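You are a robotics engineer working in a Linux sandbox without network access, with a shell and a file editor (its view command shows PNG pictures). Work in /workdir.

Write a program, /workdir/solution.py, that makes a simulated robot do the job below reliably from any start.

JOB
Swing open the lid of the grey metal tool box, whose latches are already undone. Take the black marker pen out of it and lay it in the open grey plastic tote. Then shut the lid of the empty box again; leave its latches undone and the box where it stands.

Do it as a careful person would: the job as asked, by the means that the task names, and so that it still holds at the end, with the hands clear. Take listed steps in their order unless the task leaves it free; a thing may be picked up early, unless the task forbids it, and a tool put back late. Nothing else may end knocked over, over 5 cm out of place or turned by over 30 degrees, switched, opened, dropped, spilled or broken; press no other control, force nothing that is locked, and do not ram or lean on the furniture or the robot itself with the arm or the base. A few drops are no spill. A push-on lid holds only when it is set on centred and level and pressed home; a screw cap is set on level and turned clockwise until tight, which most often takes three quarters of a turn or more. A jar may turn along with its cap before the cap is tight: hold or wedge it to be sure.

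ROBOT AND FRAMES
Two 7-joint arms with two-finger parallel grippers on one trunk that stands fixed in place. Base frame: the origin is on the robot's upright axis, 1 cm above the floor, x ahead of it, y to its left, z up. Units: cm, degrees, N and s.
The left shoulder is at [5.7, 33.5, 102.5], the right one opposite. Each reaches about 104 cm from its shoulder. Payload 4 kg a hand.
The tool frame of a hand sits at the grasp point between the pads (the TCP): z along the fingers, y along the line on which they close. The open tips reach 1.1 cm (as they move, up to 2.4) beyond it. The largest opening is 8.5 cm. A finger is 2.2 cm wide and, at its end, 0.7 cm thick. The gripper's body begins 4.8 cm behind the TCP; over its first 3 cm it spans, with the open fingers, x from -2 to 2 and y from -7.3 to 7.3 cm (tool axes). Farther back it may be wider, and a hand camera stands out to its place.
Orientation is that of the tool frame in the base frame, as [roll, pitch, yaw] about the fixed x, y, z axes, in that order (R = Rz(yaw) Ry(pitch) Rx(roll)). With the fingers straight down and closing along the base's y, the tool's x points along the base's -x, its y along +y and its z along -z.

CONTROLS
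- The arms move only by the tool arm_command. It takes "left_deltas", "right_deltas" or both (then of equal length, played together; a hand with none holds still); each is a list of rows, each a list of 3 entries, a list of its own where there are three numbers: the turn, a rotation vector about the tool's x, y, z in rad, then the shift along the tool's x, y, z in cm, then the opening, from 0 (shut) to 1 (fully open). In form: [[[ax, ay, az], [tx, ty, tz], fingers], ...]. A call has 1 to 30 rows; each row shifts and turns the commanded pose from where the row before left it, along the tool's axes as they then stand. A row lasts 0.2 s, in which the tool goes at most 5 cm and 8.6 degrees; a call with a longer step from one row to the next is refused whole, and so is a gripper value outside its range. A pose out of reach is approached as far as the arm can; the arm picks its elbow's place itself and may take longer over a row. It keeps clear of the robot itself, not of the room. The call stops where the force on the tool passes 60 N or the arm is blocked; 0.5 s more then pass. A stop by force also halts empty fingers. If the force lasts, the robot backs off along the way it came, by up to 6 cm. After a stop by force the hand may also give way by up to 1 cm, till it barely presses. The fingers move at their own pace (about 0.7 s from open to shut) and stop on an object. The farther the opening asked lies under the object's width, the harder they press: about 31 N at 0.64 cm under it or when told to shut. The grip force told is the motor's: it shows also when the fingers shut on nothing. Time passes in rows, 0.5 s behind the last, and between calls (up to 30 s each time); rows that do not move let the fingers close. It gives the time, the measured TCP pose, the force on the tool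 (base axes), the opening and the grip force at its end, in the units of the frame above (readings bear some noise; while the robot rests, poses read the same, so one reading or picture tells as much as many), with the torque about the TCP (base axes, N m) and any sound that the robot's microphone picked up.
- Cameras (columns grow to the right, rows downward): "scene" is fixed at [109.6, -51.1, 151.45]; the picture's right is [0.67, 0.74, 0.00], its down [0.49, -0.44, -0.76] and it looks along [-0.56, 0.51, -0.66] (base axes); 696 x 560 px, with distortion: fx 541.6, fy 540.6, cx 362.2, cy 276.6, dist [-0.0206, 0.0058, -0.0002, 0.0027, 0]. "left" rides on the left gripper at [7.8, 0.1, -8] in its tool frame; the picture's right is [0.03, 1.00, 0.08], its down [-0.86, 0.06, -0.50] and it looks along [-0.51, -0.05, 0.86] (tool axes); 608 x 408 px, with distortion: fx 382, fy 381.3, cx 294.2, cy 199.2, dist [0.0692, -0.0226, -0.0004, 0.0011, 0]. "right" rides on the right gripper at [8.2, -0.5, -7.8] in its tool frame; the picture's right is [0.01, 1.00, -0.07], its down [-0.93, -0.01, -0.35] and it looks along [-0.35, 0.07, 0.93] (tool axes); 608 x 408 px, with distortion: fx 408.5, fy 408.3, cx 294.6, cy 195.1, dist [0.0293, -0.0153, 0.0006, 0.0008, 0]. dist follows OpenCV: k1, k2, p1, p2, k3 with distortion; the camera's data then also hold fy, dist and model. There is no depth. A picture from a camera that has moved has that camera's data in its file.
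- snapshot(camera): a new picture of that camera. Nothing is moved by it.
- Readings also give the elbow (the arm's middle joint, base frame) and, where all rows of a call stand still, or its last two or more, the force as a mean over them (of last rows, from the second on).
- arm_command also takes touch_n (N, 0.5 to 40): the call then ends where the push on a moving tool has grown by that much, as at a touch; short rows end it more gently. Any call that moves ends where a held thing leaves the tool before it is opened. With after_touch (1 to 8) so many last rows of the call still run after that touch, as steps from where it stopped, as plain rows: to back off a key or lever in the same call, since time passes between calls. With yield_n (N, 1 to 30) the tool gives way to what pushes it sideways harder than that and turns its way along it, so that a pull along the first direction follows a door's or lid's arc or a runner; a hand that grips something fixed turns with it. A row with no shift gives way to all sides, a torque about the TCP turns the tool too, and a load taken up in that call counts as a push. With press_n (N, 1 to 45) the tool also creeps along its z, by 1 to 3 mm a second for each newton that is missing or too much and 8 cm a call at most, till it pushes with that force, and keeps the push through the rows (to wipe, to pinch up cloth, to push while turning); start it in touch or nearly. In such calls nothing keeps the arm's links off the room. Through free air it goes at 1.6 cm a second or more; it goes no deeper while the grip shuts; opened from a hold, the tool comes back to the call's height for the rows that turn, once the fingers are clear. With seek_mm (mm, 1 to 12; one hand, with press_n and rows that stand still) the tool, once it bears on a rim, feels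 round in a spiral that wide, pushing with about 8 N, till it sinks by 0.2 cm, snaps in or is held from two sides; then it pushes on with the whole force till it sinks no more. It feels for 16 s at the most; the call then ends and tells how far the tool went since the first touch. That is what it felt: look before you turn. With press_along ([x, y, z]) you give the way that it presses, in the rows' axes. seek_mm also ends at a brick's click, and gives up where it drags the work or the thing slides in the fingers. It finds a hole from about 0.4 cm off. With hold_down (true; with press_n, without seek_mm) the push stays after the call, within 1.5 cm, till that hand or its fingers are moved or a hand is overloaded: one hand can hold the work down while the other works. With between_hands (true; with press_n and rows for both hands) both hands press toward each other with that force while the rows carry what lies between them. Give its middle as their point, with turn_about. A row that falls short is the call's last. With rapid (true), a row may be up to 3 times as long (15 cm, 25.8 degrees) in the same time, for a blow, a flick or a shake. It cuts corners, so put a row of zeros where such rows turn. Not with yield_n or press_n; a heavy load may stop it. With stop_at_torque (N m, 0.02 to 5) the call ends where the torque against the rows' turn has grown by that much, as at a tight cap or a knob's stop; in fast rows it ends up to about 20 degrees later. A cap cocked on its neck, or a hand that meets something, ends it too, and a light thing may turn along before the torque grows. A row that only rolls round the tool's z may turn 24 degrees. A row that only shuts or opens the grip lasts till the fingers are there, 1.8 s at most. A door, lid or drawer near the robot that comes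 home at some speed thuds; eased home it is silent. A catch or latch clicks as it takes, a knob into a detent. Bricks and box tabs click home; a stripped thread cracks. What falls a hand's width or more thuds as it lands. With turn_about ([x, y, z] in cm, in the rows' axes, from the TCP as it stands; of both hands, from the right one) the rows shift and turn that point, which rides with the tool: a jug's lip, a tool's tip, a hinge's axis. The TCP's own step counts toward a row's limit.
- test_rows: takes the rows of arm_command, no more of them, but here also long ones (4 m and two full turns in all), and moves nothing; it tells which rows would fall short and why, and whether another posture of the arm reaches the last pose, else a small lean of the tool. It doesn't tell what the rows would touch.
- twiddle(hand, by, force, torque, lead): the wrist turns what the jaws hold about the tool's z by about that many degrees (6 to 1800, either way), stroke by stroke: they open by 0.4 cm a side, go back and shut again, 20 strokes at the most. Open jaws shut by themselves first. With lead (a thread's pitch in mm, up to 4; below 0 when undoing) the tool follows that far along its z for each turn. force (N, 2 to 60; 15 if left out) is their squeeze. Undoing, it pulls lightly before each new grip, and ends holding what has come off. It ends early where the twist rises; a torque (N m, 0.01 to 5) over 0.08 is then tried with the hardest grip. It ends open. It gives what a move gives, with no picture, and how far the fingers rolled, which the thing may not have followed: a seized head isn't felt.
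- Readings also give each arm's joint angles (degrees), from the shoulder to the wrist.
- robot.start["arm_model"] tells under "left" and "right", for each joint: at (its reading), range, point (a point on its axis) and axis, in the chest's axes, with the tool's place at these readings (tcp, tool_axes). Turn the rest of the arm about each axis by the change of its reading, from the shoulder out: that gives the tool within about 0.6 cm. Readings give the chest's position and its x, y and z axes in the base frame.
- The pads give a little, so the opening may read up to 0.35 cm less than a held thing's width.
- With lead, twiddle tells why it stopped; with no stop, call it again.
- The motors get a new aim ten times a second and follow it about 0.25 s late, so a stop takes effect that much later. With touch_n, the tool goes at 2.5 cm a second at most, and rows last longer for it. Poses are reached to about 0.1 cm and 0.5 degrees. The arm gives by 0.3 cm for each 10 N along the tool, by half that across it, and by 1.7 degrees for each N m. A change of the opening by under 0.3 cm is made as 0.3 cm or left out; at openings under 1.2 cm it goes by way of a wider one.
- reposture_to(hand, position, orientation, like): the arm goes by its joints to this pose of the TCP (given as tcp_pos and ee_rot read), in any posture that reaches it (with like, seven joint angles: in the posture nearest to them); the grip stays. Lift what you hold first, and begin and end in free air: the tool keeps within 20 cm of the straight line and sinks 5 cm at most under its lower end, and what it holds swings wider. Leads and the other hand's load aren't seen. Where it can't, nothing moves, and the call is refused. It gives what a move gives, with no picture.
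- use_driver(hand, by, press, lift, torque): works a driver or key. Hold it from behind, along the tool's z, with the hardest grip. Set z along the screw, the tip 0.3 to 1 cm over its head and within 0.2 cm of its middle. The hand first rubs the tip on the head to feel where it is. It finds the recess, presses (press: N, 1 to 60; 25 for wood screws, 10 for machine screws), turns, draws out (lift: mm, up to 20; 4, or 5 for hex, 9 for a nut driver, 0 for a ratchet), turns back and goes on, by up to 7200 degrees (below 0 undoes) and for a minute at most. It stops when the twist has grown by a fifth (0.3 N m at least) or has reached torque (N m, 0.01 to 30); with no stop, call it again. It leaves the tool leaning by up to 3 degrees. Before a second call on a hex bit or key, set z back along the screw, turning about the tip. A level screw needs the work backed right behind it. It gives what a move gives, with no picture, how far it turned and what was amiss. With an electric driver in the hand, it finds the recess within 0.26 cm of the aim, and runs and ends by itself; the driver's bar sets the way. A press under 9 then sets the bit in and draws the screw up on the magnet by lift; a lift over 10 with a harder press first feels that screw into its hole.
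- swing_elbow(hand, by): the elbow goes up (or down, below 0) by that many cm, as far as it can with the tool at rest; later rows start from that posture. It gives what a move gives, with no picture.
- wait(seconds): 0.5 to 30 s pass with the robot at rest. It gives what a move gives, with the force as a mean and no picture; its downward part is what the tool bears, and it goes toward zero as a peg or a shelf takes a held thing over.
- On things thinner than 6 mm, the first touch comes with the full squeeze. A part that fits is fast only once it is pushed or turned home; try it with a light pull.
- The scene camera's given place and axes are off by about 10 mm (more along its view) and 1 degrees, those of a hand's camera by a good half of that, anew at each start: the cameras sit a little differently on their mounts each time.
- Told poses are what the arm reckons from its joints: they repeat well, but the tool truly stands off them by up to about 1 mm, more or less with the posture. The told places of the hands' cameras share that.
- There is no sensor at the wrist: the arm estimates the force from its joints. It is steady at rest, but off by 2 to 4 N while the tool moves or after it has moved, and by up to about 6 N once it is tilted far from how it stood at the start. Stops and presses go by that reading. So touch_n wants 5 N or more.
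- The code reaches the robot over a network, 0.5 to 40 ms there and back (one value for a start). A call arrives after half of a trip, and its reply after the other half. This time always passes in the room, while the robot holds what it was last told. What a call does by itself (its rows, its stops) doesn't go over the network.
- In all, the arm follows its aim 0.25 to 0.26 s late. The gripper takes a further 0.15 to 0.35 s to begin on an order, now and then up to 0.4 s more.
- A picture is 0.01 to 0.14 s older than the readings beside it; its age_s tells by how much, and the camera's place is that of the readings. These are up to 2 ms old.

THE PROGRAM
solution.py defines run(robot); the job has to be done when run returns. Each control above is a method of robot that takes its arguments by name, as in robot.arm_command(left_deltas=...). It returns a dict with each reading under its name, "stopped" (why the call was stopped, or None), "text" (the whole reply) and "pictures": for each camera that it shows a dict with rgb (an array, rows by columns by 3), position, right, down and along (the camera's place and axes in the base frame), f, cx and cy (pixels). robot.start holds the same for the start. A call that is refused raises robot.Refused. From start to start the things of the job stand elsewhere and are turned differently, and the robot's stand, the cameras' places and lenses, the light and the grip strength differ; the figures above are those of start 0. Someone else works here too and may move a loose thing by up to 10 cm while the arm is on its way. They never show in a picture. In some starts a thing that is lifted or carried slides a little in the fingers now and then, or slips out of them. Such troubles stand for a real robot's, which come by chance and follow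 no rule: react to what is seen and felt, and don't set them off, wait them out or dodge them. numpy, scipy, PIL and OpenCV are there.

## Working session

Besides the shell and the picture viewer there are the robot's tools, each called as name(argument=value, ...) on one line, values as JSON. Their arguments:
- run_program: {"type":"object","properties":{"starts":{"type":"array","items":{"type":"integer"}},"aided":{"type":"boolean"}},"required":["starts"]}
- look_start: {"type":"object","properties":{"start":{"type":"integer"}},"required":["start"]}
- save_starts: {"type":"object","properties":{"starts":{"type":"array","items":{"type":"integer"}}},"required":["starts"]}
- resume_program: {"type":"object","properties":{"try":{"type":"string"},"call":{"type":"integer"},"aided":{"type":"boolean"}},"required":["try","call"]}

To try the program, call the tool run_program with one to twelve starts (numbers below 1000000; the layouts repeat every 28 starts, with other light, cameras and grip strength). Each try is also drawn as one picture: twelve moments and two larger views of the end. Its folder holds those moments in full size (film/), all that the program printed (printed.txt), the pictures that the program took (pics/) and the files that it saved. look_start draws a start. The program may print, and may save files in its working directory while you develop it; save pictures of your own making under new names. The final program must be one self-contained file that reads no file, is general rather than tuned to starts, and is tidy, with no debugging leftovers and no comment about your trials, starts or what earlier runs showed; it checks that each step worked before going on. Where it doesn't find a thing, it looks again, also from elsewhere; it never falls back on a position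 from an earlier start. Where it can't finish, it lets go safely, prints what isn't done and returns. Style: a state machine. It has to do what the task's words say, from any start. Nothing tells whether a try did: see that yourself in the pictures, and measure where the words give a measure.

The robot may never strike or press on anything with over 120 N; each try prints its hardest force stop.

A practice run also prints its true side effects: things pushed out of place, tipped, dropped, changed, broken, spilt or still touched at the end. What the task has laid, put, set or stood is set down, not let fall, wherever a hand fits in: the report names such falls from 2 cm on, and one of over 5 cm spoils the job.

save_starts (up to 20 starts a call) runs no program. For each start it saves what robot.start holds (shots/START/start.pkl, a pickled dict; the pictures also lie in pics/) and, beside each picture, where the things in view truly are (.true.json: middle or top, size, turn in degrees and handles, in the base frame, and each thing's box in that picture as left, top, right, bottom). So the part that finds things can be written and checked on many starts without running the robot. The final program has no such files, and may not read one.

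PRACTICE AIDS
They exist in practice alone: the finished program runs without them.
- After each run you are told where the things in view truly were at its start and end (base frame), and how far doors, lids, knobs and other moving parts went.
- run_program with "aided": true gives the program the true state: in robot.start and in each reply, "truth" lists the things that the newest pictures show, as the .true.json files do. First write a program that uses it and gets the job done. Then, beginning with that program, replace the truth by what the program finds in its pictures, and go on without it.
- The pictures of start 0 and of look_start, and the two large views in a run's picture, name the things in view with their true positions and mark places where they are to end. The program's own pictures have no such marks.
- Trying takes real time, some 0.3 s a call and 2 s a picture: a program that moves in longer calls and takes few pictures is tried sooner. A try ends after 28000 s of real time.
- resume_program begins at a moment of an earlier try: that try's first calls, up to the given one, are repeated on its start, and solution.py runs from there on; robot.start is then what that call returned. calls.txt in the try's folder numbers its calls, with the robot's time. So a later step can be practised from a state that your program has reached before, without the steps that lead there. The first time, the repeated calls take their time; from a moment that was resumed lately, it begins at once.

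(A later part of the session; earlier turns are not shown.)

run_program(starts=[112,113,114,115,116,117,118,119,120,121,122,123])

```text
start 112: the program ran to its end; ended at 173 s after 109 calls; force stops 0; side effects: none; picture: runs/024_start112/film.png
truly, at the start (base frame, cm): tool box lid middle [60.2, 18.9, 90.7], turned to -0.0 degrees (shut 0.0, open 105.0); grey tote middle [60.5, -25.8, 81.2], turned -91.0 degrees; right tool box latch middle [50.0, 5.2, 84.7], turned to 80.0 degrees (shut 0.0, open 80.0); left tool box latch middle [49.9, 27.7, 84.7], turned to 80.0 degrees (shut 0.0, open 80.0); adjustable spanner middle [69.6, -20.0, 77.5], turned -93.0 degrees
truly, at the end (base frame, cm): tool box lid middle [60.2, 18.9, 90.7], turned to -0.0 degrees (shut 0.0, open 105.0); marker pen middle [60.3, -26.0, 76.3], turned -61.0 degrees; grey tote middle [60.5, -25.8, 81.2], turned -91.0 degrees; left tool box latch middle [49.8, 27.8, 84.7], turned to 80.0 degrees (shut 0.0, open 80.0); right tool box latch middle [49.9, 5.2, 84.7], turned to 80.0 degrees (shut 0.0, open 80.0); tool box middle [60.4, 18.9, 81.3], turned -180.0 degrees
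truly, parts that move: tool box lid turns from 0 (shut) to 105 (open) degrees: -0 at the start, -0 to 105 on the way, -0 at the end; right tool box latch turns from 0 (shut) to 80 (open) degrees: 80 at the start, 80 to 80 on the way, 80 at the end; left tool box latch turns from 0 (shut) to 80 (open) degrees: 80 at the start, 80 to 80 on the way, 80 at the end; motor switch turns from 8 (shut) to -8 (open) degrees: 8 at the start, 8 to 8 on the way, 8 at the end; lamp switch turns from 8 (shut) to -8 (open) degrees: -8 at the start, -8 to -8 on the way, -8 at the end; reset key slides from 0 (shut) to 3 (open) mm: -0 at the start, -0 to -0 on the way, -0 at the end; bench scale tare button slides from 0 (shut) to 2 (open) mm: -0 at the start, -0 to -0 on the way, -0 at the end
Done: the pen is in the tote, the lid is shut.

start 113: the program ran to its end; ended at 177 s after 109 calls; force stops 0; side effects: none; picture: runs/024_start113/film.png
truly, at the start (base frame, cm): tool box lid middle [63.3, 21.6, 92.1], turned to -0.0 degrees (shut 0.0, open 105.0); grey tote middle [63.0, -22.5, 82.0], turned -92.0 degrees; left tool box latch middle [52.9, 31.2, 85.8], turned to 80.0 degrees (shut 0.0, open 80.0); right tool box latch middle [52.1, 7.7, 85.8], turned to 80.0 degrees (shut 0.0, open 80.0); tool box middle [63.6, 21.6, 82.3], turned 178.0 degrees; adjustable spanner middle [72.4, -27.9, 86.0], turned -155.0 degrees
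truly, at the end (base frame, cm): tool box lid middle [63.3, 21.8, 92.1], turned to -0.0 degrees (shut 0.0, open 105.0); marker pen middle [61.6, -18.3, 77.2], turned -47.0 degrees; grey tote middle [63.0, -22.5, 82.0], turned -92.0 degrees; left tool box latch middle [52.9, 31.4, 85.8], turned to 80.0 degrees (shut 0.0, open 80.0); right tool box latch middle [52.0, 7.9, 85.8], turned to 80.0 degrees (shut 0.0, open 80.0); tool box middle [63.6, 21.7, 82.3], turned 178.0 degrees
truly, parts that move: tool box lid turns from 0 (shut) to 105 (open) degrees: -0 at the start, -0 to 105 on the way, -0 at the end; left tool box latch turns from 0 (shut) to 80 (open) degrees: 80 at the start, 80 to 80 on the way, 80 at the end; right tool box latch turns from 0 (shut) to 80 (open) degrees: 80 at the start, 80 to 80 on the way, 80 at the end; bench scale tare button slides from 0 (shut) to 2 (open) mm: -0 at the start, -0 to -0 on the way, -0 at the end; motor switch turns from 8 (shut) to -8 (open) degrees: 8 at the start, 8 to 8 on the way, 8 at the end; lamp switch turns from 8 (shut) to -8 (open) degrees: -8 at the start, -8 to -8 on the way, -8 at the end
Done: the pen is in the tote, the lid is shut.

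start 114: the program ran to its end; ended at 181 s after 117 calls; force stops 0; side effects: none; picture: runs/024_start114/film.png
truly, at the start (base frame, cm): tool box lid middle [60.3, 22.9, 92.9], turned to -0.0 degrees (shut 0.0, open 105.0); grey tote middle [58.4, -21.1, 83.0], turned -94.0 degrees; left tool box latch middle [50.3, 32.8, 86.7], turned to 80.0 degrees (shut 0.0, open 80.0); right tool box latch middle [48.7, 9.6, 86.7], turned to 80.0 degrees (shut 0.0, open 80.0); tool box middle [60.5, 22.9, 83.2], turned 176.0 degrees
truly, at the end (base frame, cm): tool box lid middle [60.4, 22.9, 92.9], turned to -0.0 degrees (shut 0.0, open 105.0); marker pen middle [57.2, -16.8, 78.1], turned -64.0 degrees; grey tote middle [58.4, -21.1, 83.0], turned -94.0 degrees; left tool box latch middle [50.5, 32.8, 86.7], turned to 80.0 degrees (shut 0.0, open 80.0); right tool box latch middle [48.9, 9.6, 86.7], turned to 80.0 degrees (shut 0.0, open 80.0); tool box middle [60.7, 22.9, 83.2], turned 176.0 degrees
truly, parts that move: tool box lid turns from 0 (shut) to 105 (open) degrees: -0 at the start, -0 to 105 on the way, -0 at the end; left tool box latch turns from 0 (shut) to 80 (open) degrees: 80 at the start, 80 to 80 on the way, 80 at the end; right tool box latch turns from 0 (shut) to 80 (open) degrees: 80 at the start, 80 to 80 on the way, 80 at the end; bench scale tare button slides from 0 (shut) to 2 (open) mm: -0 at the start, -0 to -0 on the way, -0 at the end; motor switch turns from 8 (shut) to -8 (open) degrees: 8 at the start, 8 to 8 on the way, 8 at the end; lamp switch turns from 8 (shut) to -8 (open) degrees: -8 at the start, -8 to -8 on the way, -8 at the end; reset key slides from 0 (shut) to 3 (open) mm: -0 at the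 start, -0 to -0 on the way, -0 at the end
Done: the pen is in the tote, the lid is shut.

start 115: the program ran to its end; ended at 207 s after 128 calls; force stops 0; side effects: none; picture: runs/024_start115/film.png
truly, at the start (base frame, cm): tool box lid middle [56.0, 29.7, 90.7], turned to -0.0 degrees (shut 0.0, open 105.0); grey tote middle [60.5, -12.7, 81.7], turned -86.0 degrees; left tool box latch middle [45.2, 37.3, 84.8], turned to 80.0 degrees (shut 0.0, open 80.0); right tool box latch middle [47.3, 15.5, 84.8], turned to 80.0 degrees (shut 0.0, open 80.0); tool box middle [56.2, 29.7, 81.5], turned -174.0 degrees; adjustable spanner middle [69.8, -16.9, 85.9], turned -147.0 degrees; bench scale tare button middle [71.9, 35.3, 77.3], slid to -0.0 (shut 0.0, open 0.2)
truly, at the end (base frame, cm): tool box lid middle [56.2, 29.8, 90.7], turned to -0.0 degrees (shut 0.0, open 105.0); marker pen middle [58.1, -6.5, 76.8], turned -101.0 degrees; grey tote middle [60.5, -12.7, 81.7], turned -86.0 degrees; left tool box latch middle [45.5, 37.5, 84.8], turned to 80.0 degrees (shut 0.0, open 80.0); right tool box latch middle [47.5, 15.6, 84.8], turned to 80.0 degrees (shut 0.0, open 80.0); tool box middle [56.4, 29.8, 81.5], turned -175.0 degrees
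truly, parts that move: tool box lid turns from 0 (shut) to 105 (open) degrees: -0 at the start, -0 to 105 on the way, -0 at the end; left tool box latch turns from 0 (shut) to 80 (open) degrees: 80 at the start, 80 to 80 on the way, 80 at the end; right tool box latch turns from 0 (shut) to 80 (open) degrees: 80 at the start, 80 to 80 on the way, 80 at the end; bench scale tare button slides from 0 (shut) to 2 (open) mm: -0 at the start, -0 to -0 on the way, -0 at the end; motor switch turns from 8 (shut) to -8 (open) degrees: 8 at the start, 8 to 8 on the way, 8 at the end; lamp switch turns from 8 (shut) to -8 (open) degrees: -8 at the start, -8 to -8 on the way, -8 at the end; reset key slides from 0 (shut) to 3 (open) mm: -0 at the start, -0 to -0 on the way, -0 at the end
Done: the pen is in the tote, the lid is shut.

start 116: the program ran to its end; ended at 211 s after 132 calls; force stops 0; side effects: none; picture: runs/024_start116/film.png
truly, at the start (base frame, cm): tool box lid middle [59.3, 22.8, 90.0], turned to -0.0 degrees (shut 0.0, open 105.0); grey tote middle [64.9, -19.0, 81.8], turned -83.0 degrees; left tool box latch middle [48.4, 28.8, 84.5], turned to 80.0 degrees (shut 0.0, open 80.0); right tool box latch middle [52.8, 8.7, 84.5], turned to 80.0 degrees (shut 0.0, open 80.0); tool box middle [59.5, 22.9, 81.5], turned -168.0 degrees
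truly, at the end (base frame, cm): tool box lid middle [60.1, 22.9, 90.0], turned to -0.0 degrees (shut 0.0, open 105.0); marker pen middle [64.6, -17.2, 77.0], turned -68.0 degrees; grey tote middle [64.9, -19.0, 81.8], turned -83.0 degrees; left tool box latch middle [49.2, 28.8, 84.5], turned to 80.0 degrees (shut 0.0, open 80.0); right tool box latch middle [53.6, 8.7, 84.5], turned to 80.0 degrees (shut 0.0, open 80.0); tool box middle [60.3, 23.0, 81.5], turned -168.0 degrees; bench scale tare button middle [78.7, 29.5, 77.6], slid to -0.0 (shut 0.0, open 0.2)
truly, parts that move: tool box lid turns from 0 (shut) to 105 (open) degrees: -0 at the start, -0 to 105 on the way, -0 at the end; left tool box latch turns from 0 (shut) to 80 (open) degrees: 80 at the start, 80 to 80 on the way, 80 at the end; right tool box latch turns from 0 (shut) to 80 (open) degrees: 80 at the start, 80 to 80 on the way, 80 at the end; bench scale tare button slides from 0 (shut) to 2 (open) mm: -0 at the start, -0 to -0 on the way, -0 at the end; motor switch turns from 8 (shut) to -8 (open) degrees: 8 at the start, 8 to 8 on the way, 8 at the end; lamp switch turns from 8 (shut) to -8 (open) degrees: -8 at the start, -8 to -8 on the way, -8 at the end; reset key slides from 0 (shut) to 3 (open) mm: -0 at the start, -0 to -0 on the way, -0 at the end
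The pen has slipped out of the fingers.
Done: the pen is in the tote, the lid is shut.

start 117: the program ran to its end; ended at 206 s after 126 calls; force stops 0; side effects: none; picture: runs/024_start117/film.png
truly, at the start (base frame, cm): tool box lid middle [60.8, 21.1, 90.3], turned to -0.0 degrees (shut 0.0, open 105.0); grey tote middle [61.5, -21.9, 81.7], turned -91.0 degrees; left tool box latch middle [51.7, 29.9, 84.6], turned to 80.0 degrees (shut 0.0, open 80.0); right tool box latch middle [50.6, 8.9, 84.6], turned to 80.0 degrees (shut 0.0, open 80.0)
truly, at the end (base frame, cm): tool box lid middle [61.0, 21.2, 90.3], turned to -0.0 degrees (shut 0.0, open 105.0); marker pen middle [60.1, -16.3, 76.9], turned -47.0 degrees; grey tote middle [61.5, -21.9, 81.7], turned -91.0 degrees; left tool box latch middle [51.9, 30.0, 84.6], turned to 80.0 degrees (shut 0.0, open 80.0); right tool box latch middle [50.8, 9.1, 84.6], turned to 80.0 degrees (shut 0.0, open 80.0); tool box middle [61.3, 21.2, 81.5], turned 177.0 degrees; bench scale tare button middle [79.0, 19.2, 77.5], slid to -0.0 (shut 0.0, open 0.2)
truly, parts that move: tool box lid turns from 0 (shut) to 105 (open) degrees: -0 at the start, -0 to 105 on the way, -0 at the end; left tool box latch turns from 0 (shut) to 80 (open) degrees: 80 at the start, 80 to 80 on the way, 80 at the end; right tool box latch turns from 0 (shut) to 80 (open) degrees: 80 at the start, 80 to 80 on the way, 80 at the end; bench scale tare button slides from 0 (shut) to 2 (open) mm: -0 at the start, -0 to -0 on the way, -0 at the end; motor switch turns from 8 (shut) to -8 (open) degrees: 8 at the start, 8 to 8 on the way, 8 at the end; lamp switch turns from 8 (shut) to -8 (open)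 degrees: -8 at the start, -8 to -8 on the way, -8 at the end; reset key slides from 0 (shut) to 3 (open) mm: -0 at the start, -0 to -0 on the way, -0 at the end
Done: the pen is in the tote, the lid is shut.

start 118: the program ran to its end; ended at 171 s after 109 calls; force stops 0; side effects: none; picture: runs/024_start118/film.png
truly, at the start (base frame, cm): tool box lid middle [55.7, 30.3, 92.6], turned to -0.0 degrees (shut 0.0, open 105.0); grey tote middle [61.2, -13.4, 82.4], turned -84.0 degrees; left tool box latch middle [44.1, 38.4, 86.3], turned to 80.0 degrees (shut 0.0, open 80.0); right tool box latch middle [46.5, 15.1, 86.3], turned to 80.0 degrees (shut 0.0, open 80.0); tool box middle [55.9, 30.3, 82.8], turned -174.0 degrees
truly, at the end (base frame, cm): tool box lid middle [56.4, 30.4, 92.6], turned to -0.0 degrees (shut 0.0, open 105.0); marker pen middle [59.1, -7.8, 77.6], turned -55.0 degrees; grey tote middle [61.2, -13.4, 82.4], turned -84.0 degrees; left tool box latch middle [44.8, 38.6, 86.3], turned to 80.0 degrees (shut 0.0, open 80.0); right tool box latch middle [47.1, 15.3, 86.3], turned to 80.0 degrees (shut 0.0, open 80.0); tool box middle [56.6, 30.4, 82.8], turned -175.0 degrees
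truly, parts that move: tool box lid turns from 0 (shut) to 105 (open) degrees: -0 at the start, -0 to 105 on the way, -0 at the end; left tool box latch turns from 0 (shut) to 80 (open) degrees: 80 at the start, 80 to 80 on the way, 80 at the end; right tool box latch turns from 0 (shut) to 80 (open) degrees: 80 at the start, 80 to 80 on the way, 80 at the end; bench scale tare button slides from 0 (shut) to 2 (open) mm: -0 at the start, -0 to -0 on the way, -0 at the end; motor switch turns from 8 (shut) to -8 (open) degrees: 8 at the start, 8 to 8 on the way, 8 at the end; lamp switch turns from 8 (shut) to -8 (open) degrees: -8 at the start, -8 to -8 on the way, -8 at the end; reset key slides from 0 (shut) to 3 (open) mm: -0 at the start, -0 to -0 on the way, -0 at the end
Done: the pen is in the tote, the lid is shut.

start 119: the program ran to its end; ended at 190 s after 113 calls; force stops 0; side effects: none; picture: runs/024_start119/film.png
truly, at the start (base frame, cm): tool box lid middle [64.5, 14.5, 92.6], turned to -0.0 degrees (shut 0.0, open 105.0); grey tote middle [60.8, -29.1, 83.0], turned -96.0 degrees; right tool box latch middle [53.4, 1.2, 86.5], turned to 80.0 degrees (shut 0.0, open 80.0); left tool box latch middle [54.6, 24.0, 86.5], turned to 80.0 degrees (shut 0.0, open 80.0); adjustable spanner middle [69.5, -35.4, 87.1], turned -160.0 degrees
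truly, at the end (base frame, cm): tool box lid middle [64.5, 14.4, 92.6], turned to -0.0 degrees (shut 0.0, open 105.0); marker pen middle [59.6, -26.9, 78.2], turned -66.0 degrees; grey tote middle [60.8, -29.1, 83.0], turned -96.0 degrees; left tool box latch middle [54.6, 24.0, 86.5], turned to 80.0 degrees (shut 0.0, open 80.0); right tool box latch middle [53.4, 1.2, 86.5], turned to 80.0 degrees (shut 0.0, open 80.0); tool box middle [64.7, 14.4, 83.1], turned 177.0 degrees
truly, parts that move: tool box lid turns from 0 (shut) to 105 (open) degrees: -0 at the start, -0 to 105 on the way, -0 at the end; right tool box latch turns from 0 (shut) to 80 (open) degrees: 80 at the start, 80 to 80 on the way, 80 at the end; left tool box latch turns from 0 (shut) to 80 (open) degrees: 80 at the start, 80 to 80 on the way, 80 at the end; bench scale tare button slides from 0 (shut) to 2 (open) mm: -0 at the start, -0 to -0 on the way, -0 at the end; motor switch turns from 8 (shut) to -8 (open) degrees: 8 at the start, 8 to 8 on the way, 8 at the end
Done: the pen is in the tote, the lid is shut.

start 120: the program ran to its end; ended at 211 s after 132 calls; force stops 0; side effects: none; picture: runs/024_start120/film.png
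truly, at the start (base frame, cm): tool box lid middle [62.6, 23.7, 91.8], turned to -0.0 degrees (shut 0.0, open 105.0); grey tote middle [65.4, -23.1, 82.6], turned -88.0 degrees; right tool box latch middle [53.5, 9.9, 85.9], turned to 80.0 degrees (shut 0.0, open 80.0); left tool box latch middle [52.1, 31.8, 85.9], turned to 80.0 degrees (shut 0.0, open 80.0)
truly, at the end (base frame, cm): tool box lid middle [63.0, 23.7, 91.8], turned to -0.0 degrees (shut 0.0, open 105.0); marker pen middle [63.8, -17.2, 78.0], turned -43.0 degrees; grey tote middle [65.4, -23.1, 82.6], turned -88.0 degrees; left tool box latch middle [52.5, 31.7, 85.9], turned to 80.0 degrees (shut 0.0, open 80.0); right tool box latch middle [53.9, 9.8, 85.9], turned to 80.0 degrees (shut 0.0, open 80.0); tool box middle [63.3, 23.7, 82.7], turned -176.0 degrees; bench scale tare button middle [77.9, 24.8, 78.4], slid to -0.0 (shut 0.0, open 0.2)
truly, parts that move: tool box lid turns from 0 (shut) to 105 (open) degrees: -0 at the start, -0 to 105 on the way, -0 at the end; right tool box latch turns from 0 (shut) to 80 (open) degrees: 80 at the start, 80 to 80 on the way, 80 at the end; left tool box latch turns from 0 (shut) to 80 (open) degrees: 80 at the start, 80 to 80 on the way, 80 at the end; bench scale tare button slides from 0 (shut) to 2 (open) mm: -0 at the start, -0 to -0 on the way, -0 at the end; motor switch turns from 8 (shut) to -8 (open) degrees: 8 at the start, 8 to 8 on the way, 8 at the end; lamp switch turns from 8 (shut) to -8 (open) degrees: -8 at the start, -8 to -8 on the way, -8 at the end
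The pen has slipped out of the fingers.
Done: the pen is in the tote, the lid is shut.

start 121: the program ran to its end; ended at 177 s after 109 calls; force stops 0; side effects: none; picture: runs/024_start121/film.png
truly, at the start (base frame, cm): tool box lid middle [66.0, 15.7, 92.3], turned to -0.0 degrees (shut 0.0, open 105.0); grey tote middle [60.7, -25.0, 83.0], turned -98.0 degrees; right tool box latch middle [53.9, 4.0, 86.4], turned to 80.0 degrees (shut 0.0, open 80.0); left tool box latch middle [57.4, 25.9, 86.4], turned to 80.0 degrees (shut 0.0, open 80.0); adjustable spanner middle [69.3, -31.3, 86.9], turned -147.0 degrees
truly, at the end (base frame, cm): tool box lid middle [66.0, 15.6, 92.3], turned to -0.0 degrees (shut 0.0, open 105.0); marker pen middle [60.2, -18.8, 78.2], turned -67.0 degrees; grey tote middle [60.7, -25.0, 83.0], turned -98.0 degrees; left tool box latch middle [57.3, 25.8, 86.4], turned to 80.0 degrees (shut 0.0, open 80.0); right tool box latch middle [54.0, 3.9, 86.4], turned to 80.0 degrees (shut 0.0, open 80.0); tool box middle [66.2, 15.6, 83.1], turned 171.0 degrees
truly, parts that move: tool box lid turns from 0 (shut) to 105 (open) degrees: -0 at the start, -0 to 105 on the way, -0 at the end; right tool box latch turns from 0 (shut) to 80 (open) degrees: 80 at the start, 80 to 80 on the way, 80 at the end; left tool box latch turns from 0 (shut) to 80 (open) degrees: 80 at the start, 80 to 80 on the way, 80 at the end; bench scale tare button slides from 0 (shut) to 2 (open) mm: -0 at the start, -0 to -0 on the way, -0 at the end; motor switch turns from 8 (shut) to -8 (open) degrees: 8 at the start, 8 to 8 on the way, 8 at the end
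Done: the pen is in the tote, the lid is shut.

start 122: the program ran to its end; ended at 171 s after 109 calls; force stops 0; side effects: none; picture: runs/024_start122/film.png
truly, at the start (base frame, cm): tool box lid middle [56.4, 29.3, 92.1], turned to -0.0 degrees (shut 0.0, open 105.0); grey tote middle [62.6, -14.3, 82.0], turned -83.0 degrees; left tool box latch middle [44.8, 37.3, 85.8], turned to 80.0 degrees (shut 0.0, open 80.0); right tool box latch middle [47.5, 14.0, 85.8], turned to 80.0 degrees (shut 0.0, open 80.0); tool box middle [56.7, 29.4, 82.4], turned -173.0 degrees
truly, at the end (base frame, cm): tool box lid middle [57.0, 29.4, 92.1], turned to -0.0 degrees (shut 0.0, open 105.0); marker pen middle [62.0, -10.7, 77.1], turned -83.0 degrees; grey tote middle [62.6, -14.3, 82.0], turned -83.0 degrees; left tool box latch middle [45.3, 37.3, 85.8], turned to 80.0 degrees (shut 0.0, open 80.0); right tool box latch middle [48.0, 14.1, 85.8], turned to 80.0 degrees (shut 0.0, open 80.0); tool box middle [57.2, 29.4, 82.4], turned -173.0 degrees
truly, parts that move: tool box lid turns from 0 (shut) to 105 (open) degrees: -0 at the start, -0 to 105 on the way, -0 at the end; left tool box latch turns from 0 (shut) to 80 (open) degrees: 80 at the start, 80 to 80 on the way, 80 at the end; right tool box latch turns from 0 (shut) to 80 (open) degrees: 80 at the start, 80 to 80 on the way, 80 at the end; motor switch turns from 8 (shut) to -8 (open) degrees: 8 at the start, 8 to 8 on the way, 8 at the end; lamp switch turns from 8 (shut) to -8 (open) degrees: -8 at the start, -8 to -8 on the way, -8 at the end; reset key slides from 0 (shut) to 3 (open) mm: -0 at the start, -0 to -0 on the way, -0 at the end; bench scale tare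 button slides from 0 (shut) to 2 (open) mm: -0 at the start, -0 to -0 on the way, -0 at the end
Done: the pen is in the tote, the lid is shut.

start 123: the program ran to its end; ended at 176 s after 109 calls; force stops 0; side effects: none; picture: runs/024_start123/film.png
truly, at the start (base frame, cm): tool box lid middle [56.7, 25.5, 92.2], turned to -0.0 degrees (shut 0.0, open 105.0); grey tote middle [58.4, -20.7, 82.5], turned -90.0 degrees; left tool box latch middle [46.5, 34.2, 86.2], turned to 80.0 degrees (shut 0.0, open 80.0); right tool box latch middle [46.6, 11.9, 86.2], turned to 80.0 degrees (shut 0.0, open 80.0); tool box middle [57.0, 25.5, 82.9], turned -180.0 degrees
truly, at the end (base frame, cm): tool box lid middle [57.2, 25.5, 92.2], turned to -0.0 degrees (shut 0.0, open 105.0); marker pen middle [56.8, -16.7, 78.1], turned -90.0 degrees; grey tote middle [58.4, -20.7, 82.5], turned -90.0 degrees; left tool box latch middle [47.0, 34.3, 86.2], turned to 80.0 degrees (shut 0.0, open 80.0); right tool box latch middle [47.0, 12.0, 86.2], turned to 80.0 degrees (shut 0.0, open 80.0); tool box middle [57.4, 25.5, 82.9], turned -180.0 degrees; untrimmed left sole middle [57.5, -63.7, 86.6], turned -84.0 degrees
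truly, parts that move: tool box lid turns from 0 (shut) to 105 (open) degrees: -0 at the start, -0 to 105 on the way, -0 at the end; left tool box latch turns from 0 (shut) to 80 (open) degrees: 80 at the start, 80 to 80 on the way, 80 at the end; right tool box latch turns from 0 (shut) to 80 (open) degrees: 80 at the start, 80 to 80 on the way, 80 at the end; bench scale tare button slides from 0 (shut) to 2 (open) mm: -0 at the start, -0 to -0 on the way, -0 at the end; motor switch turns from 8 (shut) to -8 (open) degrees: 8 at the start, 8 to 8 on the way, 8 at the end; lamp switch turns from 8 (shut) to -8 (open) degrees: -8 at the start, -8 to -8 on the way, -8 at the end
Done: the pen is in the tote, the lid is shut.
```

```bash
cd /workdir && sed -n 520,980p solution.py
```

```text
def find_marker(sightings):
    """The pen that the last of some (shot, streaks) shows together with an earlier one, or None."""
    (shot, streaks), fits = sightings[-1], [(None, 0)]
    for other, other_streaks in sightings[:-1]:
        eyes = np.array([shot.eye, other.eye])
        for pair in product(streaks, other_streaks):
            (plug, cap), misses = zip(*(meet(eyes, ends) for ends in np.stack(pair, axis=1)))
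            if max(misses) < 0.6 and abs(np.linalg.norm(cap - plug) - 2 * Marker.HALF) < 4:
                guess = Marker.along((plug + cap) / 2, cap - plug)
                pen, support = fit_marker([shot, other], guess, np.array([1, 1, 3, 10, 20]))
                if support > 0.7:
                    fits.append((pen, support + 0.1 * (cap_contrast(shot, pen) + cap_contrast(other, pen))))
    return max(fits, key=lambda fit: fit[1])[0]


def find_clutter(shot, tote, floor_z):
    """Things in the tote, as obstacles in its frame. A long patch on its floor is a tool
    lying flat; a short one may be a tool standing on its end."""
    floor = replace(tote, origin=np.append(tote.origin[:2], floor_z + 0.5))
    grid = level_grid(floor, Tote.FLOOR_X + 2, Tote.FLOOR_Y + 2, 0.25)
    local = tote.local(grid).astype(np.float32)
    tone = cv2.GaussianBlur(shot.read(shot.tone, shot.project(grid)), (0, 0), 0.5)
    smooth = cv2.medianBlur(np.clip((tone - 2) * 70, 0, 255).astype(np.uint8), 17) / 70 + 2
    to_walls = (Tote.FLOOR_X, Tote.FLOOR_Y) - np.abs(local[..., :2])
    inside = (to_walls.min(axis=-1) > 0.3) & (to_walls.sum(axis=-1) > 3.5)
    odd = np.abs(tone - smooth) * inside * (shot.read(shot.clear, shot.project(grid)) > 0.99)
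    patches = cv2.morphologyEx((odd > 0.1).astype(np.uint8), cv2.MORPH_CLOSE, np.ones((7, 7), np.uint8))
    count, labels = cv2.connectedComponents(patches)
    clutter = []
    for patch in (labels == k for k in range(1, count)):
        if (odd[patch] > 0.2).sum() >= 5:
            middle, size, angle = cv2.minAreaRect(local[patch][:, :2].copy())
            height = 5.0 if max(size) > 12 else 21.0
            clutter.append((Pose(np.append(middle, local[0, 0, 2] + height / 2), turn(Z, angle)),
                            np.append(size, height) / 2))
    return clutter


# ------------------------------------------------------------------------------ the arms

MAX_OPENING = 8.5
UPPER_ARM, FOREARM, WRIST_TO_TCP = 42.1, 31.4, 31.0
WRIST_REACH = (27.0, 70.5)
WRIST_BEND, WRIST_TWIST = 114.0, 155.0


def tip_reach(opening):
    """How far the finger tips reach beyond the TCP; their links swing them out as they close."""
    return 1.1 + np.sqrt(5.71 ** 2 - (opening / 2 - 0.52) ** 2) - 4.32


def finger_blocks(opening, margin):
    """Low and high corners, in the tool frame, of boxes round the pads and finger links."""
    tip, half = tip_reach(opening), opening / 2
    blocks = [((-1.1, half, tip - 1.2), (1.1, half + 0.9, tip)),
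              ((-1.1, half, tip - 3.8), (1.1, half + 1.6, tip - 1.2)),
              ((-1.9, half, -7.0), (1.9, half + 3.3, tip - 3.8))]
    blocks = [np.array(block) + [[-margin], [margin]] for block in blocks]
    return blocks + [block * (1, -1, 1) for block in blocks]


def corners(block):
    return np.array(list(product(*block.T)))


def hand_axes(heading, pitch, roll=0.0):
    """Fingers down with the camera towards `heading`, then pitched so that they point that way."""
    return turn(Z, heading) @ turn(X, roll) @ turn(Y, -pitch) @ np.diag([1.0, -1, -1])


def heading_of(pose):
    return bearing(np.cross(Z, pose.axes[:, 1]))


class Arm:
    """One arm with its camera; it turns poses in the base frame into rows."""
    MAX_ROWS = 30

    def __init__(self, robot, side):
        self.robot, self.side, self.reply = robot, side, robot.start
        self.aim, self.opening_asked = self.pose, MAX_OPENING
        model, start = robot.start["arm_model"][side], Shot(robot.start["pictures"][side])
        self.shoulder = robot.start["chest position"] + model["point"][1] @ np.array(robot.start["chest axes"])
        self.roll_sign = np.sign(np.dot(model["axis"][6], model["tool_axes"][2]))
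        self.camera = Pose(self.aim.local(start.eye), self.aim.axes.T @ start.axes)
        self.home = Pose(self.shoulder + (40, 0, 26), hand_axes(0, 20))
        self.mount = None

    def read(self, name):
        return self.reply[f"{self.side}_{name}"]

    @property
    def pose(self):
        return Pose(np.array(self.read("tcp_pos"), float),
                    Rotation.from_euler("xyz", self.read("ee_rot"), degrees=True).as_matrix())

    @property
    def opening(self):
        return self.read("gripper_width")

    def wrist(self, pose):
        return pose.drawn_back(WRIST_TO_TCP).origin - self.shoulder

    def twist(self, pose):
        """How far the camera is turned from the direction in which the arm reaches out."""
        return wrap(heading_of(pose) - bearing(self.wrist(pose)))

    def within_reach(self, pose):
        """Whether the arm, with its elbow up, can take a pose or each of a stack of them."""
        wrist = self.wrist(pose)
        distance, along = np.linalg.norm(wrist, axis=-1), unit(wrist)
        sag = np.arccos(np.clip((distance ** 2 + FOREARM ** 2 - UPPER_ARM ** 2) / (2 * distance * FOREARM), -1, 1))
        fingers = pose.axes[:, 2]
        straight = np.cos(sag) * (along @ fingers) - np.sin(sag) * (unit(Z - along[..., 2:] * along) @ fingers)
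        return (WRIST_REACH[0] < distance) & (distance < WRIST_REACH[1]) & (straight > np.cos(np.radians(WRIST_BEND)))

    def raised(self, pose, height):
        """The pose moved up towards a height, as far as it stays within reach."""
        poses = (pose.at_height(z) for z in np.arange(height, pose.origin[2], -1.0))
        return next(filter(self.within_reach, poses), pose)

    @cache
    def spheres(self, opening):
        """Rows of (x, y, z, radius) that cover hand, camera and wrist in the tool frame."""
        tip, half, share = tip_reach(opening), opening / 2, opening / MAX_OPENING
        joint = np.array([0, half + 2.1, tip - 5.3, 1.5])
        knuckle = np.array([0, 5.1 + 0.7 * share, -6.4 - 2.3 * share, 1.5])
        side = np.array([(x, half + 0.4, tip - z, 0.5) for x in (-0.7, 0, 0.7) for z in (0.4, 1.2, 2.0)]
                        + [(0, half + 0.9, tip - 2.8, 1.2), (0, half + 1.5, tip - 4.2, 1.5), joint,
                           (joint + knuckle) / 2, knuckle, (0, 1, -9, 3.9), (5.5, 2.2, -17, 3.0)])
        middle = [(0, 0, -z, 4.7) for z in range(13, 34, 3)]
        middle += [(*self.camera.world((0, 0, -1.2)), 3.2), (5, 0, -10, 2.5)]
        return np.vstack([side, side * (1, -1, 1, 1), middle])

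    def rows(self, poses, step, turn_step):
        rows, here, fingers = [], self.aim, self.opening_asked / MAX_OPENING
        for there in poses:
            spin = Rotation.from_matrix(here.axes.T @ there.axes).as_rotvec()
            shift = there.origin - here.origin
            count = int(max(np.linalg.norm(shift) / step, np.degrees(np.linalg.norm(spin)) / turn_step)) + 1
            for k in range(count):
                axes = here.axes @ Rotation.from_rotvec(spin * k / count).as_matrix()
                rows.append([(spin / count).tolist(), (shift / count @ axes).tolist(), fingers])
            here = there
        return rows

    def can_follow(self, poses):
        reply = self.robot.test_rows(**{f"{self.side}_deltas": self.rows(poses, 100, 100)})
        return f"{self.side} hand would fall short" not in reply

    def move(self, poses, step=4.0, **options):
        """Pass through the poses; False if the arm was stopped or fell short."""
        rows = self.rows(poses, step, 8.0)
        for first in range(0, len(rows), self.MAX_ROWS):
            self.reply = self.robot.arm_command(
                **{f"{self.side}_deltas": rows[first:first + self.MAX_ROWS]}, **options)
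            if self.reply["stopped"] or "out of reach" in self.reply["text"]:
                self.aim = self.pose
                return False
        arrived = np.linalg.norm(self.pose.origin - poses[-1].origin) < 1.5
        self.aim = poses[-1] if arrived else self.pose
        return arrived

    def way_to(self, start, end):
        """Poses along the straight line, rolling round the way that the last joint has room for."""
        lean = Rotation.align_vectors(end.axes[:, 2], start.axes[:, 2])[0]
        roll = np.degrees(Rotation.from_matrix((lean.as_matrix() @ start.axes).T @ end.axes).as_rotvec()[2])
        swing = wrap(bearing(self.wrist(end)) - bearing(self.wrist(start)))
        last_joint = self.roll_sign * self.read("joint angles")[6] + roll + swing
        roll += wrap(last_joint) - last_joint
        return [Pose(start.origin + t * (end.origin - start.origin),
                     (lean ** t).as_matrix() @ start.axes @ turn(Z, t * roll)) for t in np.linspace(0, 1, 7)]

    def travel(self, target):
        """Go through free air: up, across and down. Starts anew from the home posture
        if the present one can't get there or arrives with the shoulder near its end."""
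        def go():
            height = max(self.aim.origin[2], target.origin[2])
            path = self.way_to(self.raised(self.aim, height), self.raised(target, height)) + [target]
            return self.can_follow(path) and self.move(path)

        if np.linalg.norm(self.pose.origin - self.aim.origin) > 0.22:
            self.aim = self.pose
        return go() and abs(self.read("joint angles")[0]) < 120 or self.unwind() and go()

    def unwind(self):
        """High above the bench, take the home posture, with all joints well inside their ranges."""
        home = self.home.origin
        self.move([self.raised(self.aim, home[2]), Pose(home - 9 * Z, hand_axes(self.twist(self.aim), 0))])
        if self.aim.origin[2] < home[2] - 12:
            return False
        angles = Rotation.from_matrix(self.home.axes).as_euler("xyz", degrees=True)
        try:
            self.reply = self.robot.reposture_to(hand=self.side, position=home.tolist(),
                                                 orientation=angles.tolist(), like=[0, 5, 0, 75, 0, 75, 0])
        except self.robot.Refused:
            return False
        self.aim = self.pose
        return not self.reply["stopped"]

    def grip(self, opening):
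        self.opening_asked = float(opening)
        self.move([self.aim] * 2)
        return self.opening

    def viewing(self, eye, at, heading):
        """The hand pose whose camera looks from `eye` to `at`, the picture's top towards `heading`.
        An eye that is too far off is drawn in towards the shoulder."""
        inward = unit((self.shoulder - eye) * (1, 1, 0))
        for spot in eye + np.arange(0, 25)[:, None] * inward:
            along = unit(at - spot)
            right = unit(np.cross(along, turn(Z, heading) @ X))
            axes = np.column_stack([right, np.cross(along, right), along]) @ self.camera.axes.T
            pose = Pose(spot - axes @ self.camera.origin, axes)
            if np.linalg.norm(self.wrist(pose)) < WRIST_REACH[1]:
                break
        return pose

    def shoot(self, held=None):
        """A picture with the arm at rest; `held` is the pen in the tool frame, to be masked out."""
        self.reply = self.robot.wait(seconds=0.5)
        picture = self.robot.snapshot(camera=self.side)["pictures"][self.side]
        hidden = [corners(b) for b in finger_blocks(self.opening, 0.7 if self.mount is None else 0.15)]
        if held:
            hidden.append((held.points()[:, None] + corners(np.outer((-1.2, 1.2), (1, 1, 1)))).reshape(-1, 3))
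        return Shot(picture, self.mount, self.pose, hidden)


# ------------------------------------------------------------------------------ planning

LIP_BITE = 0.35
LID_GAP = 0.03
POISE = 4.0
PEN_WIDTH = (1.25, 2.35)
PEN_SPOTS = (0, -1.5, -3, -4.5, -5.7, 3.3, 4.5, 5.7)
RELEASE_OPENING = 3.2


def beyond(offsets):
    """The distance from a block, given how far a point lies outside each pair of its faces."""
    return np.linalg.norm(np.maximum(offsets, 0), axis=-1) + np.minimum(offsets.max(axis=-1), 0)


def block(frame, scale, low, high):
    """A block between two corners in a frame. Each obstacle is a function: the distance of points from it."""
    def distance(points):
        p = (points - frame.origin) @ frame.axes / scale
        return scale * beyond(np.maximum(low - p, p - high))

    return distance


def wall(place, half, corner, thickness, depth, taper=0.0):
    """The wall round a level opening with rounded corners, from the opening down."""
    def distance(points):
        p = place.local(points)
        out = beyond(np.abs(p[..., :2]) - half + corner) - corner - taper * p[..., 2]
        offsets = np.maximum(-out, out - thickness), np.maximum(p[..., 2] - 0.3, -depth - p[..., 2])
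        return place.scale * beyond(np.stack(offsets, axis=-1))

    return distance


def open_box_obstacles(box):
    lid = Pose(box.origin, box.axes @ turn(Y, Box.OPEN))
    opening = replace(box, origin=box.world((Box.FRONT + Box.BACK) / 2 * X))
    return [wall(opening, np.array([(Box.BACK - Box.FRONT) / 2, Box.HALF]) - 0.4, 0, 0.4, -Box.FOOT),
            block(lid, box.scale, (Box.LIP_EDGE, -Box.HALF, Box.RIM), (Box.BACK, Box.HALF, Box.BAR_Z)),
            block(box, box.scale, (Box.FRONT - 2, -Box.LATCH_HALF, -5), (Box.FRONT, Box.LATCH_HALF, Box.RIM))]


def tote_obstacles(tote, clutter):
    half = np.array([Tote.HALF_X, Tote.HALF_Y]) - Tote.RIM_WIDTH
    things = [block(Pose(tote.world(pose.origin), tote.axes @ pose.axes), tote.scale, -size, size)
              for pose, size in clutter]
    return things + [wall(tote, half, 1.0, Tote.RIM_WIDTH, 3.5),
                     wall(tote, half, 2.0, 0.6, Tote.HEIGHT + 1, (half[0] - Tote.FLOOR_X) / Tote.HEIGHT)]


def swept(poses, spheres):
    """The spheres of the tool frame at all of the poses."""
    return np.vstack([np.column_stack([pose.world(spheres[:, :3]), spheres[:, 3]]) for pose in poses])


def clearance(spheres, obstacles):
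    """The least gap between the obstacles and a set of spheres, or each of a stack of sets."""
    return np.min([(distance(spheres[..., :3]) - spheres[..., 3]).min(axis=-1) for distance in obstacles], axis=0)


def lowest(spheres):
    return (spheres[:, 2] - spheres[:, 3]).min()


def pen_spheres(pen):
    return np.insert(pen.points(), 3, Marker.RADIUS, axis=1)


def line(pose, shift):
    return [pose.shifted(step) for step in np.linspace(0, shift, 8)]


def shaft(pose, height):
    return line(pose, (height - pose.origin[2]) * Z)


def higher(*poses):
    return max(poses, key=lambda pose: pose.origin[2])


def carried(pose, held, height):
    """The pose raised or lowered so that the held pen's lower end is at a height."""
    return pose.shifted((height + Marker.RADIUS - pose.world(held.points())[:, 2].min()) * Z)


def level_pitch(axis):
    """The hand's pitch at which a pen with this axis in the tool frame lies level."""
    return wrap(np.degrees(np.arctan2(axis[2], axis[0])), 180)


def lip_pose(arm, box, angle):
    """The hand pose that pinches the lip's ends at a lid angle. The hand turns with the lid as far
    as the arm's reach allows; for the rest the lip pivots between the pads, which bite as deep
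    as their corners let them without touching the lid at either end of the swing."""
    def at_lip(angle, pitch):
        pivot = (Box.LIP_EDGE + LIP_BITE, 0, (Box.LIP_TOP + Box.LIP_UNDER) / 2)
        return Pose(box.world(turn(Y, angle) @ pivot), hand_axes(box.yaw, pitch))

    def first_in_reach(angle, pitches):
        return next((pitch for pitch in pitches if all(
            arm.within_reach(at_lip(angle, pitch).drawn_back(1.5 + back)) for back in (0, POISE))), pitches[-1])

    shut_pitch, open_pitch = first_in_reach(0, range(50, 31, -2)), first_in_reach(Box.OPEN, range(12, 51, 2))
    leans = np.radians([shut_pitch - 90, open_pitch + Box.OPEN - 90])
    room = (Box.FRONT - Box.LIP_EDGE - LIP_BITE) * box.scale - LID_GAP - Pads.SIDE * np.abs(np.sin(leans))
    aside, bite = np.linalg.solve(np.column_stack([np.sin(leans), np.cos(leans)]), room)
    pose = at_lip(angle, shut_pitch + (open_pitch - shut_pitch) * angle / Box.OPEN)
    return pose.shifted(-pose.axes @ (aside, 0, tip_reach(2 * Box.LIP_HALF * box.scale) - bite))


@dataclass(frozen=True)
class Contact:
    """How a hand gets at the pen: a pinch, or a stroke of the shut fingertips that draws it along.
    `way_out` is the hand's shift from there to where it can go straight up."""
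    merit: float
    pose: Pose
    opening: float
    stroke: np.ndarray = (0, 0, 0)
    way_out: np.ndarray = None


def pinches(pen, floor_z, wanted_pitch):
    """Ways to pinch the pen without touching the floor."""
    rolls = (0, -7, 7, -14, 14, -22, 22, -30, 30, -45, 45, -65, 65, 90)
    for side, roll, pitch in product((1, -1), rolls, {wanted_pitch, *range(-50, 51, 10)}):
        closing = side * pen.axes @ turn(X, roll) @ Y
        if abs(slope(closing)) > 35:
            continue
        down = unit(closing[2] * closing - Z)
        axes = np.column_stack([np.cross(closing, down), closing, down]) @ turn(Y, pitch)
        ease = (-0.05 * abs(level_pitch(pen.axis @ axes) - wanted_pitch) - 0.08 * abs(slope(closing))
                - 0.04 * max(abs(pitch) - 30, 0) + axes[:, 0] @ (0.3, -0.4, 0))
        for along, aside, opening in product(PEN_SPOTS, (0, -0.6, 0.6), (4.4, 3.2, 2.6)):
            point = pen.world(along * X) - aside * axes[:, 0]
            corner = Pads.SIDE * abs(axes[2, 0]) + (opening / 2 + 0.7) * abs(axes[2, 1])
            bite = min((point[2] - floor_z - 0.1 - corner) / -axes[2, 2], 1.0)
            if bite + 0.5 * abs(np.sin(np.radians(pitch))) > 0:
                merit = ease + 0.4 * opening + min(bite, 0.4) * 3 - 0.2 * abs(along) - 1.5 * abs(aside)
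                yield Contact(merit, Pose(point, axes).drawn_back(tip_reach(2 * Marker.RADIUS) - bite), opening)


def strokes(pen, goal):
    """Ways to slide the pen lengthwise or to roll it sideways towards a goal; they rank below a sound pinch.
    A rolling pen lags behind the fingertips, so these go the farther the more behind it they start."""
    level = turn(Z, bearing(pen.axis))
    ahead, aside, _ = (goal - pen.origin) @ level
    slides = [(0.7 * np.log(length) + 0.2 * np.sign(ahead) * along, along * X, np.sign(ahead) * length * X)
              for along, length in product((0, -2.5, -5, 4.5), (1.5, 2.5, 5, 9)) if length < abs(ahead)]
    rolls = [(np.interp(behind, (0, 1, 2.2), (-2.5, 0.7, 1.2)), along * X - np.sign(aside) * behind * Y,
              np.sign(aside) * (2.1 + 1.5 * behind) * Y)
             for along, behind in product((0, -2.5, 3.3), (-0.4, 0, 0.5, 1, 1.5, 2.2)) if behind + 0.8 < abs(aside)]
    for heading, roll, lean in product(range(0, 360, 15), np.linspace(-33, 33, 13), (0, -14, 14)):
        axes = level @ turn(X, roll) @ turn(Y, lean) @ hand_axes(heading, 0)
        on_top = Pose(pen.origin + Marker.RADIUS * Z, axes).drawn_back(tip_reach(0))
        for gain, start, stroke in slides + rolls:
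            merit = gain - 4.5 - 0.1 * abs(start[0]) - 0.04 * np.hypot(roll, lean)
            yield Contact(merit, on_top.shifted(pen.axes @ start), 0.0, level @ stroke)


def best_contact(arm, contacts, pen, floor_z, obstacles, height):
    """The best of some contacts for which the arm has reach and room, with its way out, or None."""
    best, enough = None, 1.0
    snug = min(clearance(pen_spheres(pen), obstacles), 0) - 0.3
    for contact in sorted(contacts, key=lambda contact: -contact.merit):
        if best and contact.merit + 3 * enough <= best.merit:
            break
        pose, spheres = contact.pose, arm.spheres(contact.opening)
        in_place, held = swept([pose], spheres), pen.seen_from(pose)
        if (lowest(in_place) < floor_z - 0.2 or clearance(in_place, obstacles) < 0.1
                or not arm.within_reach(pose) or abs(arm.twist(pose)) > WRIST_TWIST):
            continue
        for detour, way_out in enumerate((5 * Z, -6 * pose.axes[:, 2], -14 * pose.axes[:, 2])):
            top = carried(pose.shifted(way_out), held, height)
            path = line(pose, way_out) + shaft(pose.shifted(way_out), top.origin[2])
            room = clearance(swept(path + line(pose, contact.stroke), spheres), obstacles)
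            merit = contact.merit + 3 * min(room, enough) - 0.3 * detour
            if (room > 0.1 and (not best or merit > best.merit) and arm.within_reach(top)
                    and (not contact.opening or clearance(swept(path, pen_spheres(held)), obstacles) > snug)):
                best = replace(contact, merit=merit, way_out=way_out)
    return best


def lowering(held, axes):
    """Hand poses that lay the held pen level with its middle at the origin, and the pen as it then lies.
    A slanting pen is stood on its lower end and tipped over that, turning between the pads."""
    fingertips = corners(finger_blocks(2 * Marker.RADIUS, 0)[0] * [(1, -2, 1), (1, 1, 1)])
    grip = held.world(held.local(fingertips.mean(axis=0)) * X)
    to_foot = min((held.points()[[0, -1]] - grip) @ axes.T, key=lambda point: point[2])
    length, way = np.linalg.norm(to_foot), unit(to_foot * (1, 1, 0))
    foot = (Marker.HALF - Marker.RADIUS) * way
    least = max(0.1 - Marker.RADIUS - ((fingertips - grip) @ axes.T)[:, 2].min(), 0)
    heights = np.linspace(max(-to_foot[2], least), least, int(-to_foot[2]) + 2)
    path = [Pose(foot - np.sqrt(max(length ** 2 - z ** 2, 0)) * way + z * Z - axes @ grip, axes) for z in heights]
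    return path, Marker.along(np.zeros(3), way)


def layings(arm, held, tote, floor_z, obstacles, height, heading_now):
    """Ways to lay the held pen on the tote's floor, best first, as (merit, hand poses)."""
    spheres, level, enough, ways = arm.spheres(RELEASE_OPENING), level_pitch(held.axis), 3.5, []
    grid = np.array(list(product(np.arange(-4.5, 4.6, 1.5), np.arange(-8, 10.1, 2), [0])))
    spots = tote.world(grid) * (1, 1, 0) + (floor_z + Marker.RADIUS) * Z
    turns = [(0.06 * abs(roll) + 0.006 * abs(tote.yaw + heading - heading_now) + 0.12 * abs(pitch - level),
              tote.yaw + heading, pitch, roll)
             for heading, pitch, roll in product(range(-150, 136, 15), (level, *range(-40, 41, 10)), (0, -5, 5))
             if pitch == level or 8 < abs(pitch - level) < 85]
    for cost, *angles in sorted(turns):
        if len(ways) > 12 and enough - cost < max(merit for merit, _ in ways):
            break
        path, lying = lowering(held, hand_axes(*angles))
        way_in = shaft(path[0], carried(path[0], held, height).origin[2] - spots[0, 2])
        cloud = np.vstack([swept(way_in + path[1:], spheres), swept(way_in, pen_spheres(held)), pen_spheres(lying)])
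        near = arm.within_reach(way_in[-1].shifted(spots)) & arm.within_reach(path[-1].shifted(spots))
        if not near.any() or lowest(cloud) < -Marker.RADIUS - 0.2:
            continue
        room = clearance(cloud + np.insert(spots[near], 3, 0, axis=1)[:, None], obstacles)
        merits = np.where(room > 0.3, np.minimum(room, enough) - 0.05 * np.linalg.norm(grid[near], axis=1), -np.inf)
        if room.max() > 0.3:
            ways.append((merits.max() - cost, [pose.shifted(spots[near][merits.argmax()]) for pose in path]))
    return sorted(ways, key=lambda way: -way[0])


def best_pitch(arm, tote, floor_z, obstacles, height):
    """The hand's pitch on the pen that suits laying it: upright holds best, pitched reaches farther."""
    def merit(pitch):
        held = Marker.along(2.0 * Z, X @ hand_axes(0, pitch))
        ways = layings(arm, held, tote, floor_z, obstacles, height, -90)
        return ways[0][0] - 0.04 * pitch if ways else -np.inf

    return max((22, 16, 10, 28, 0), key=merit)
```

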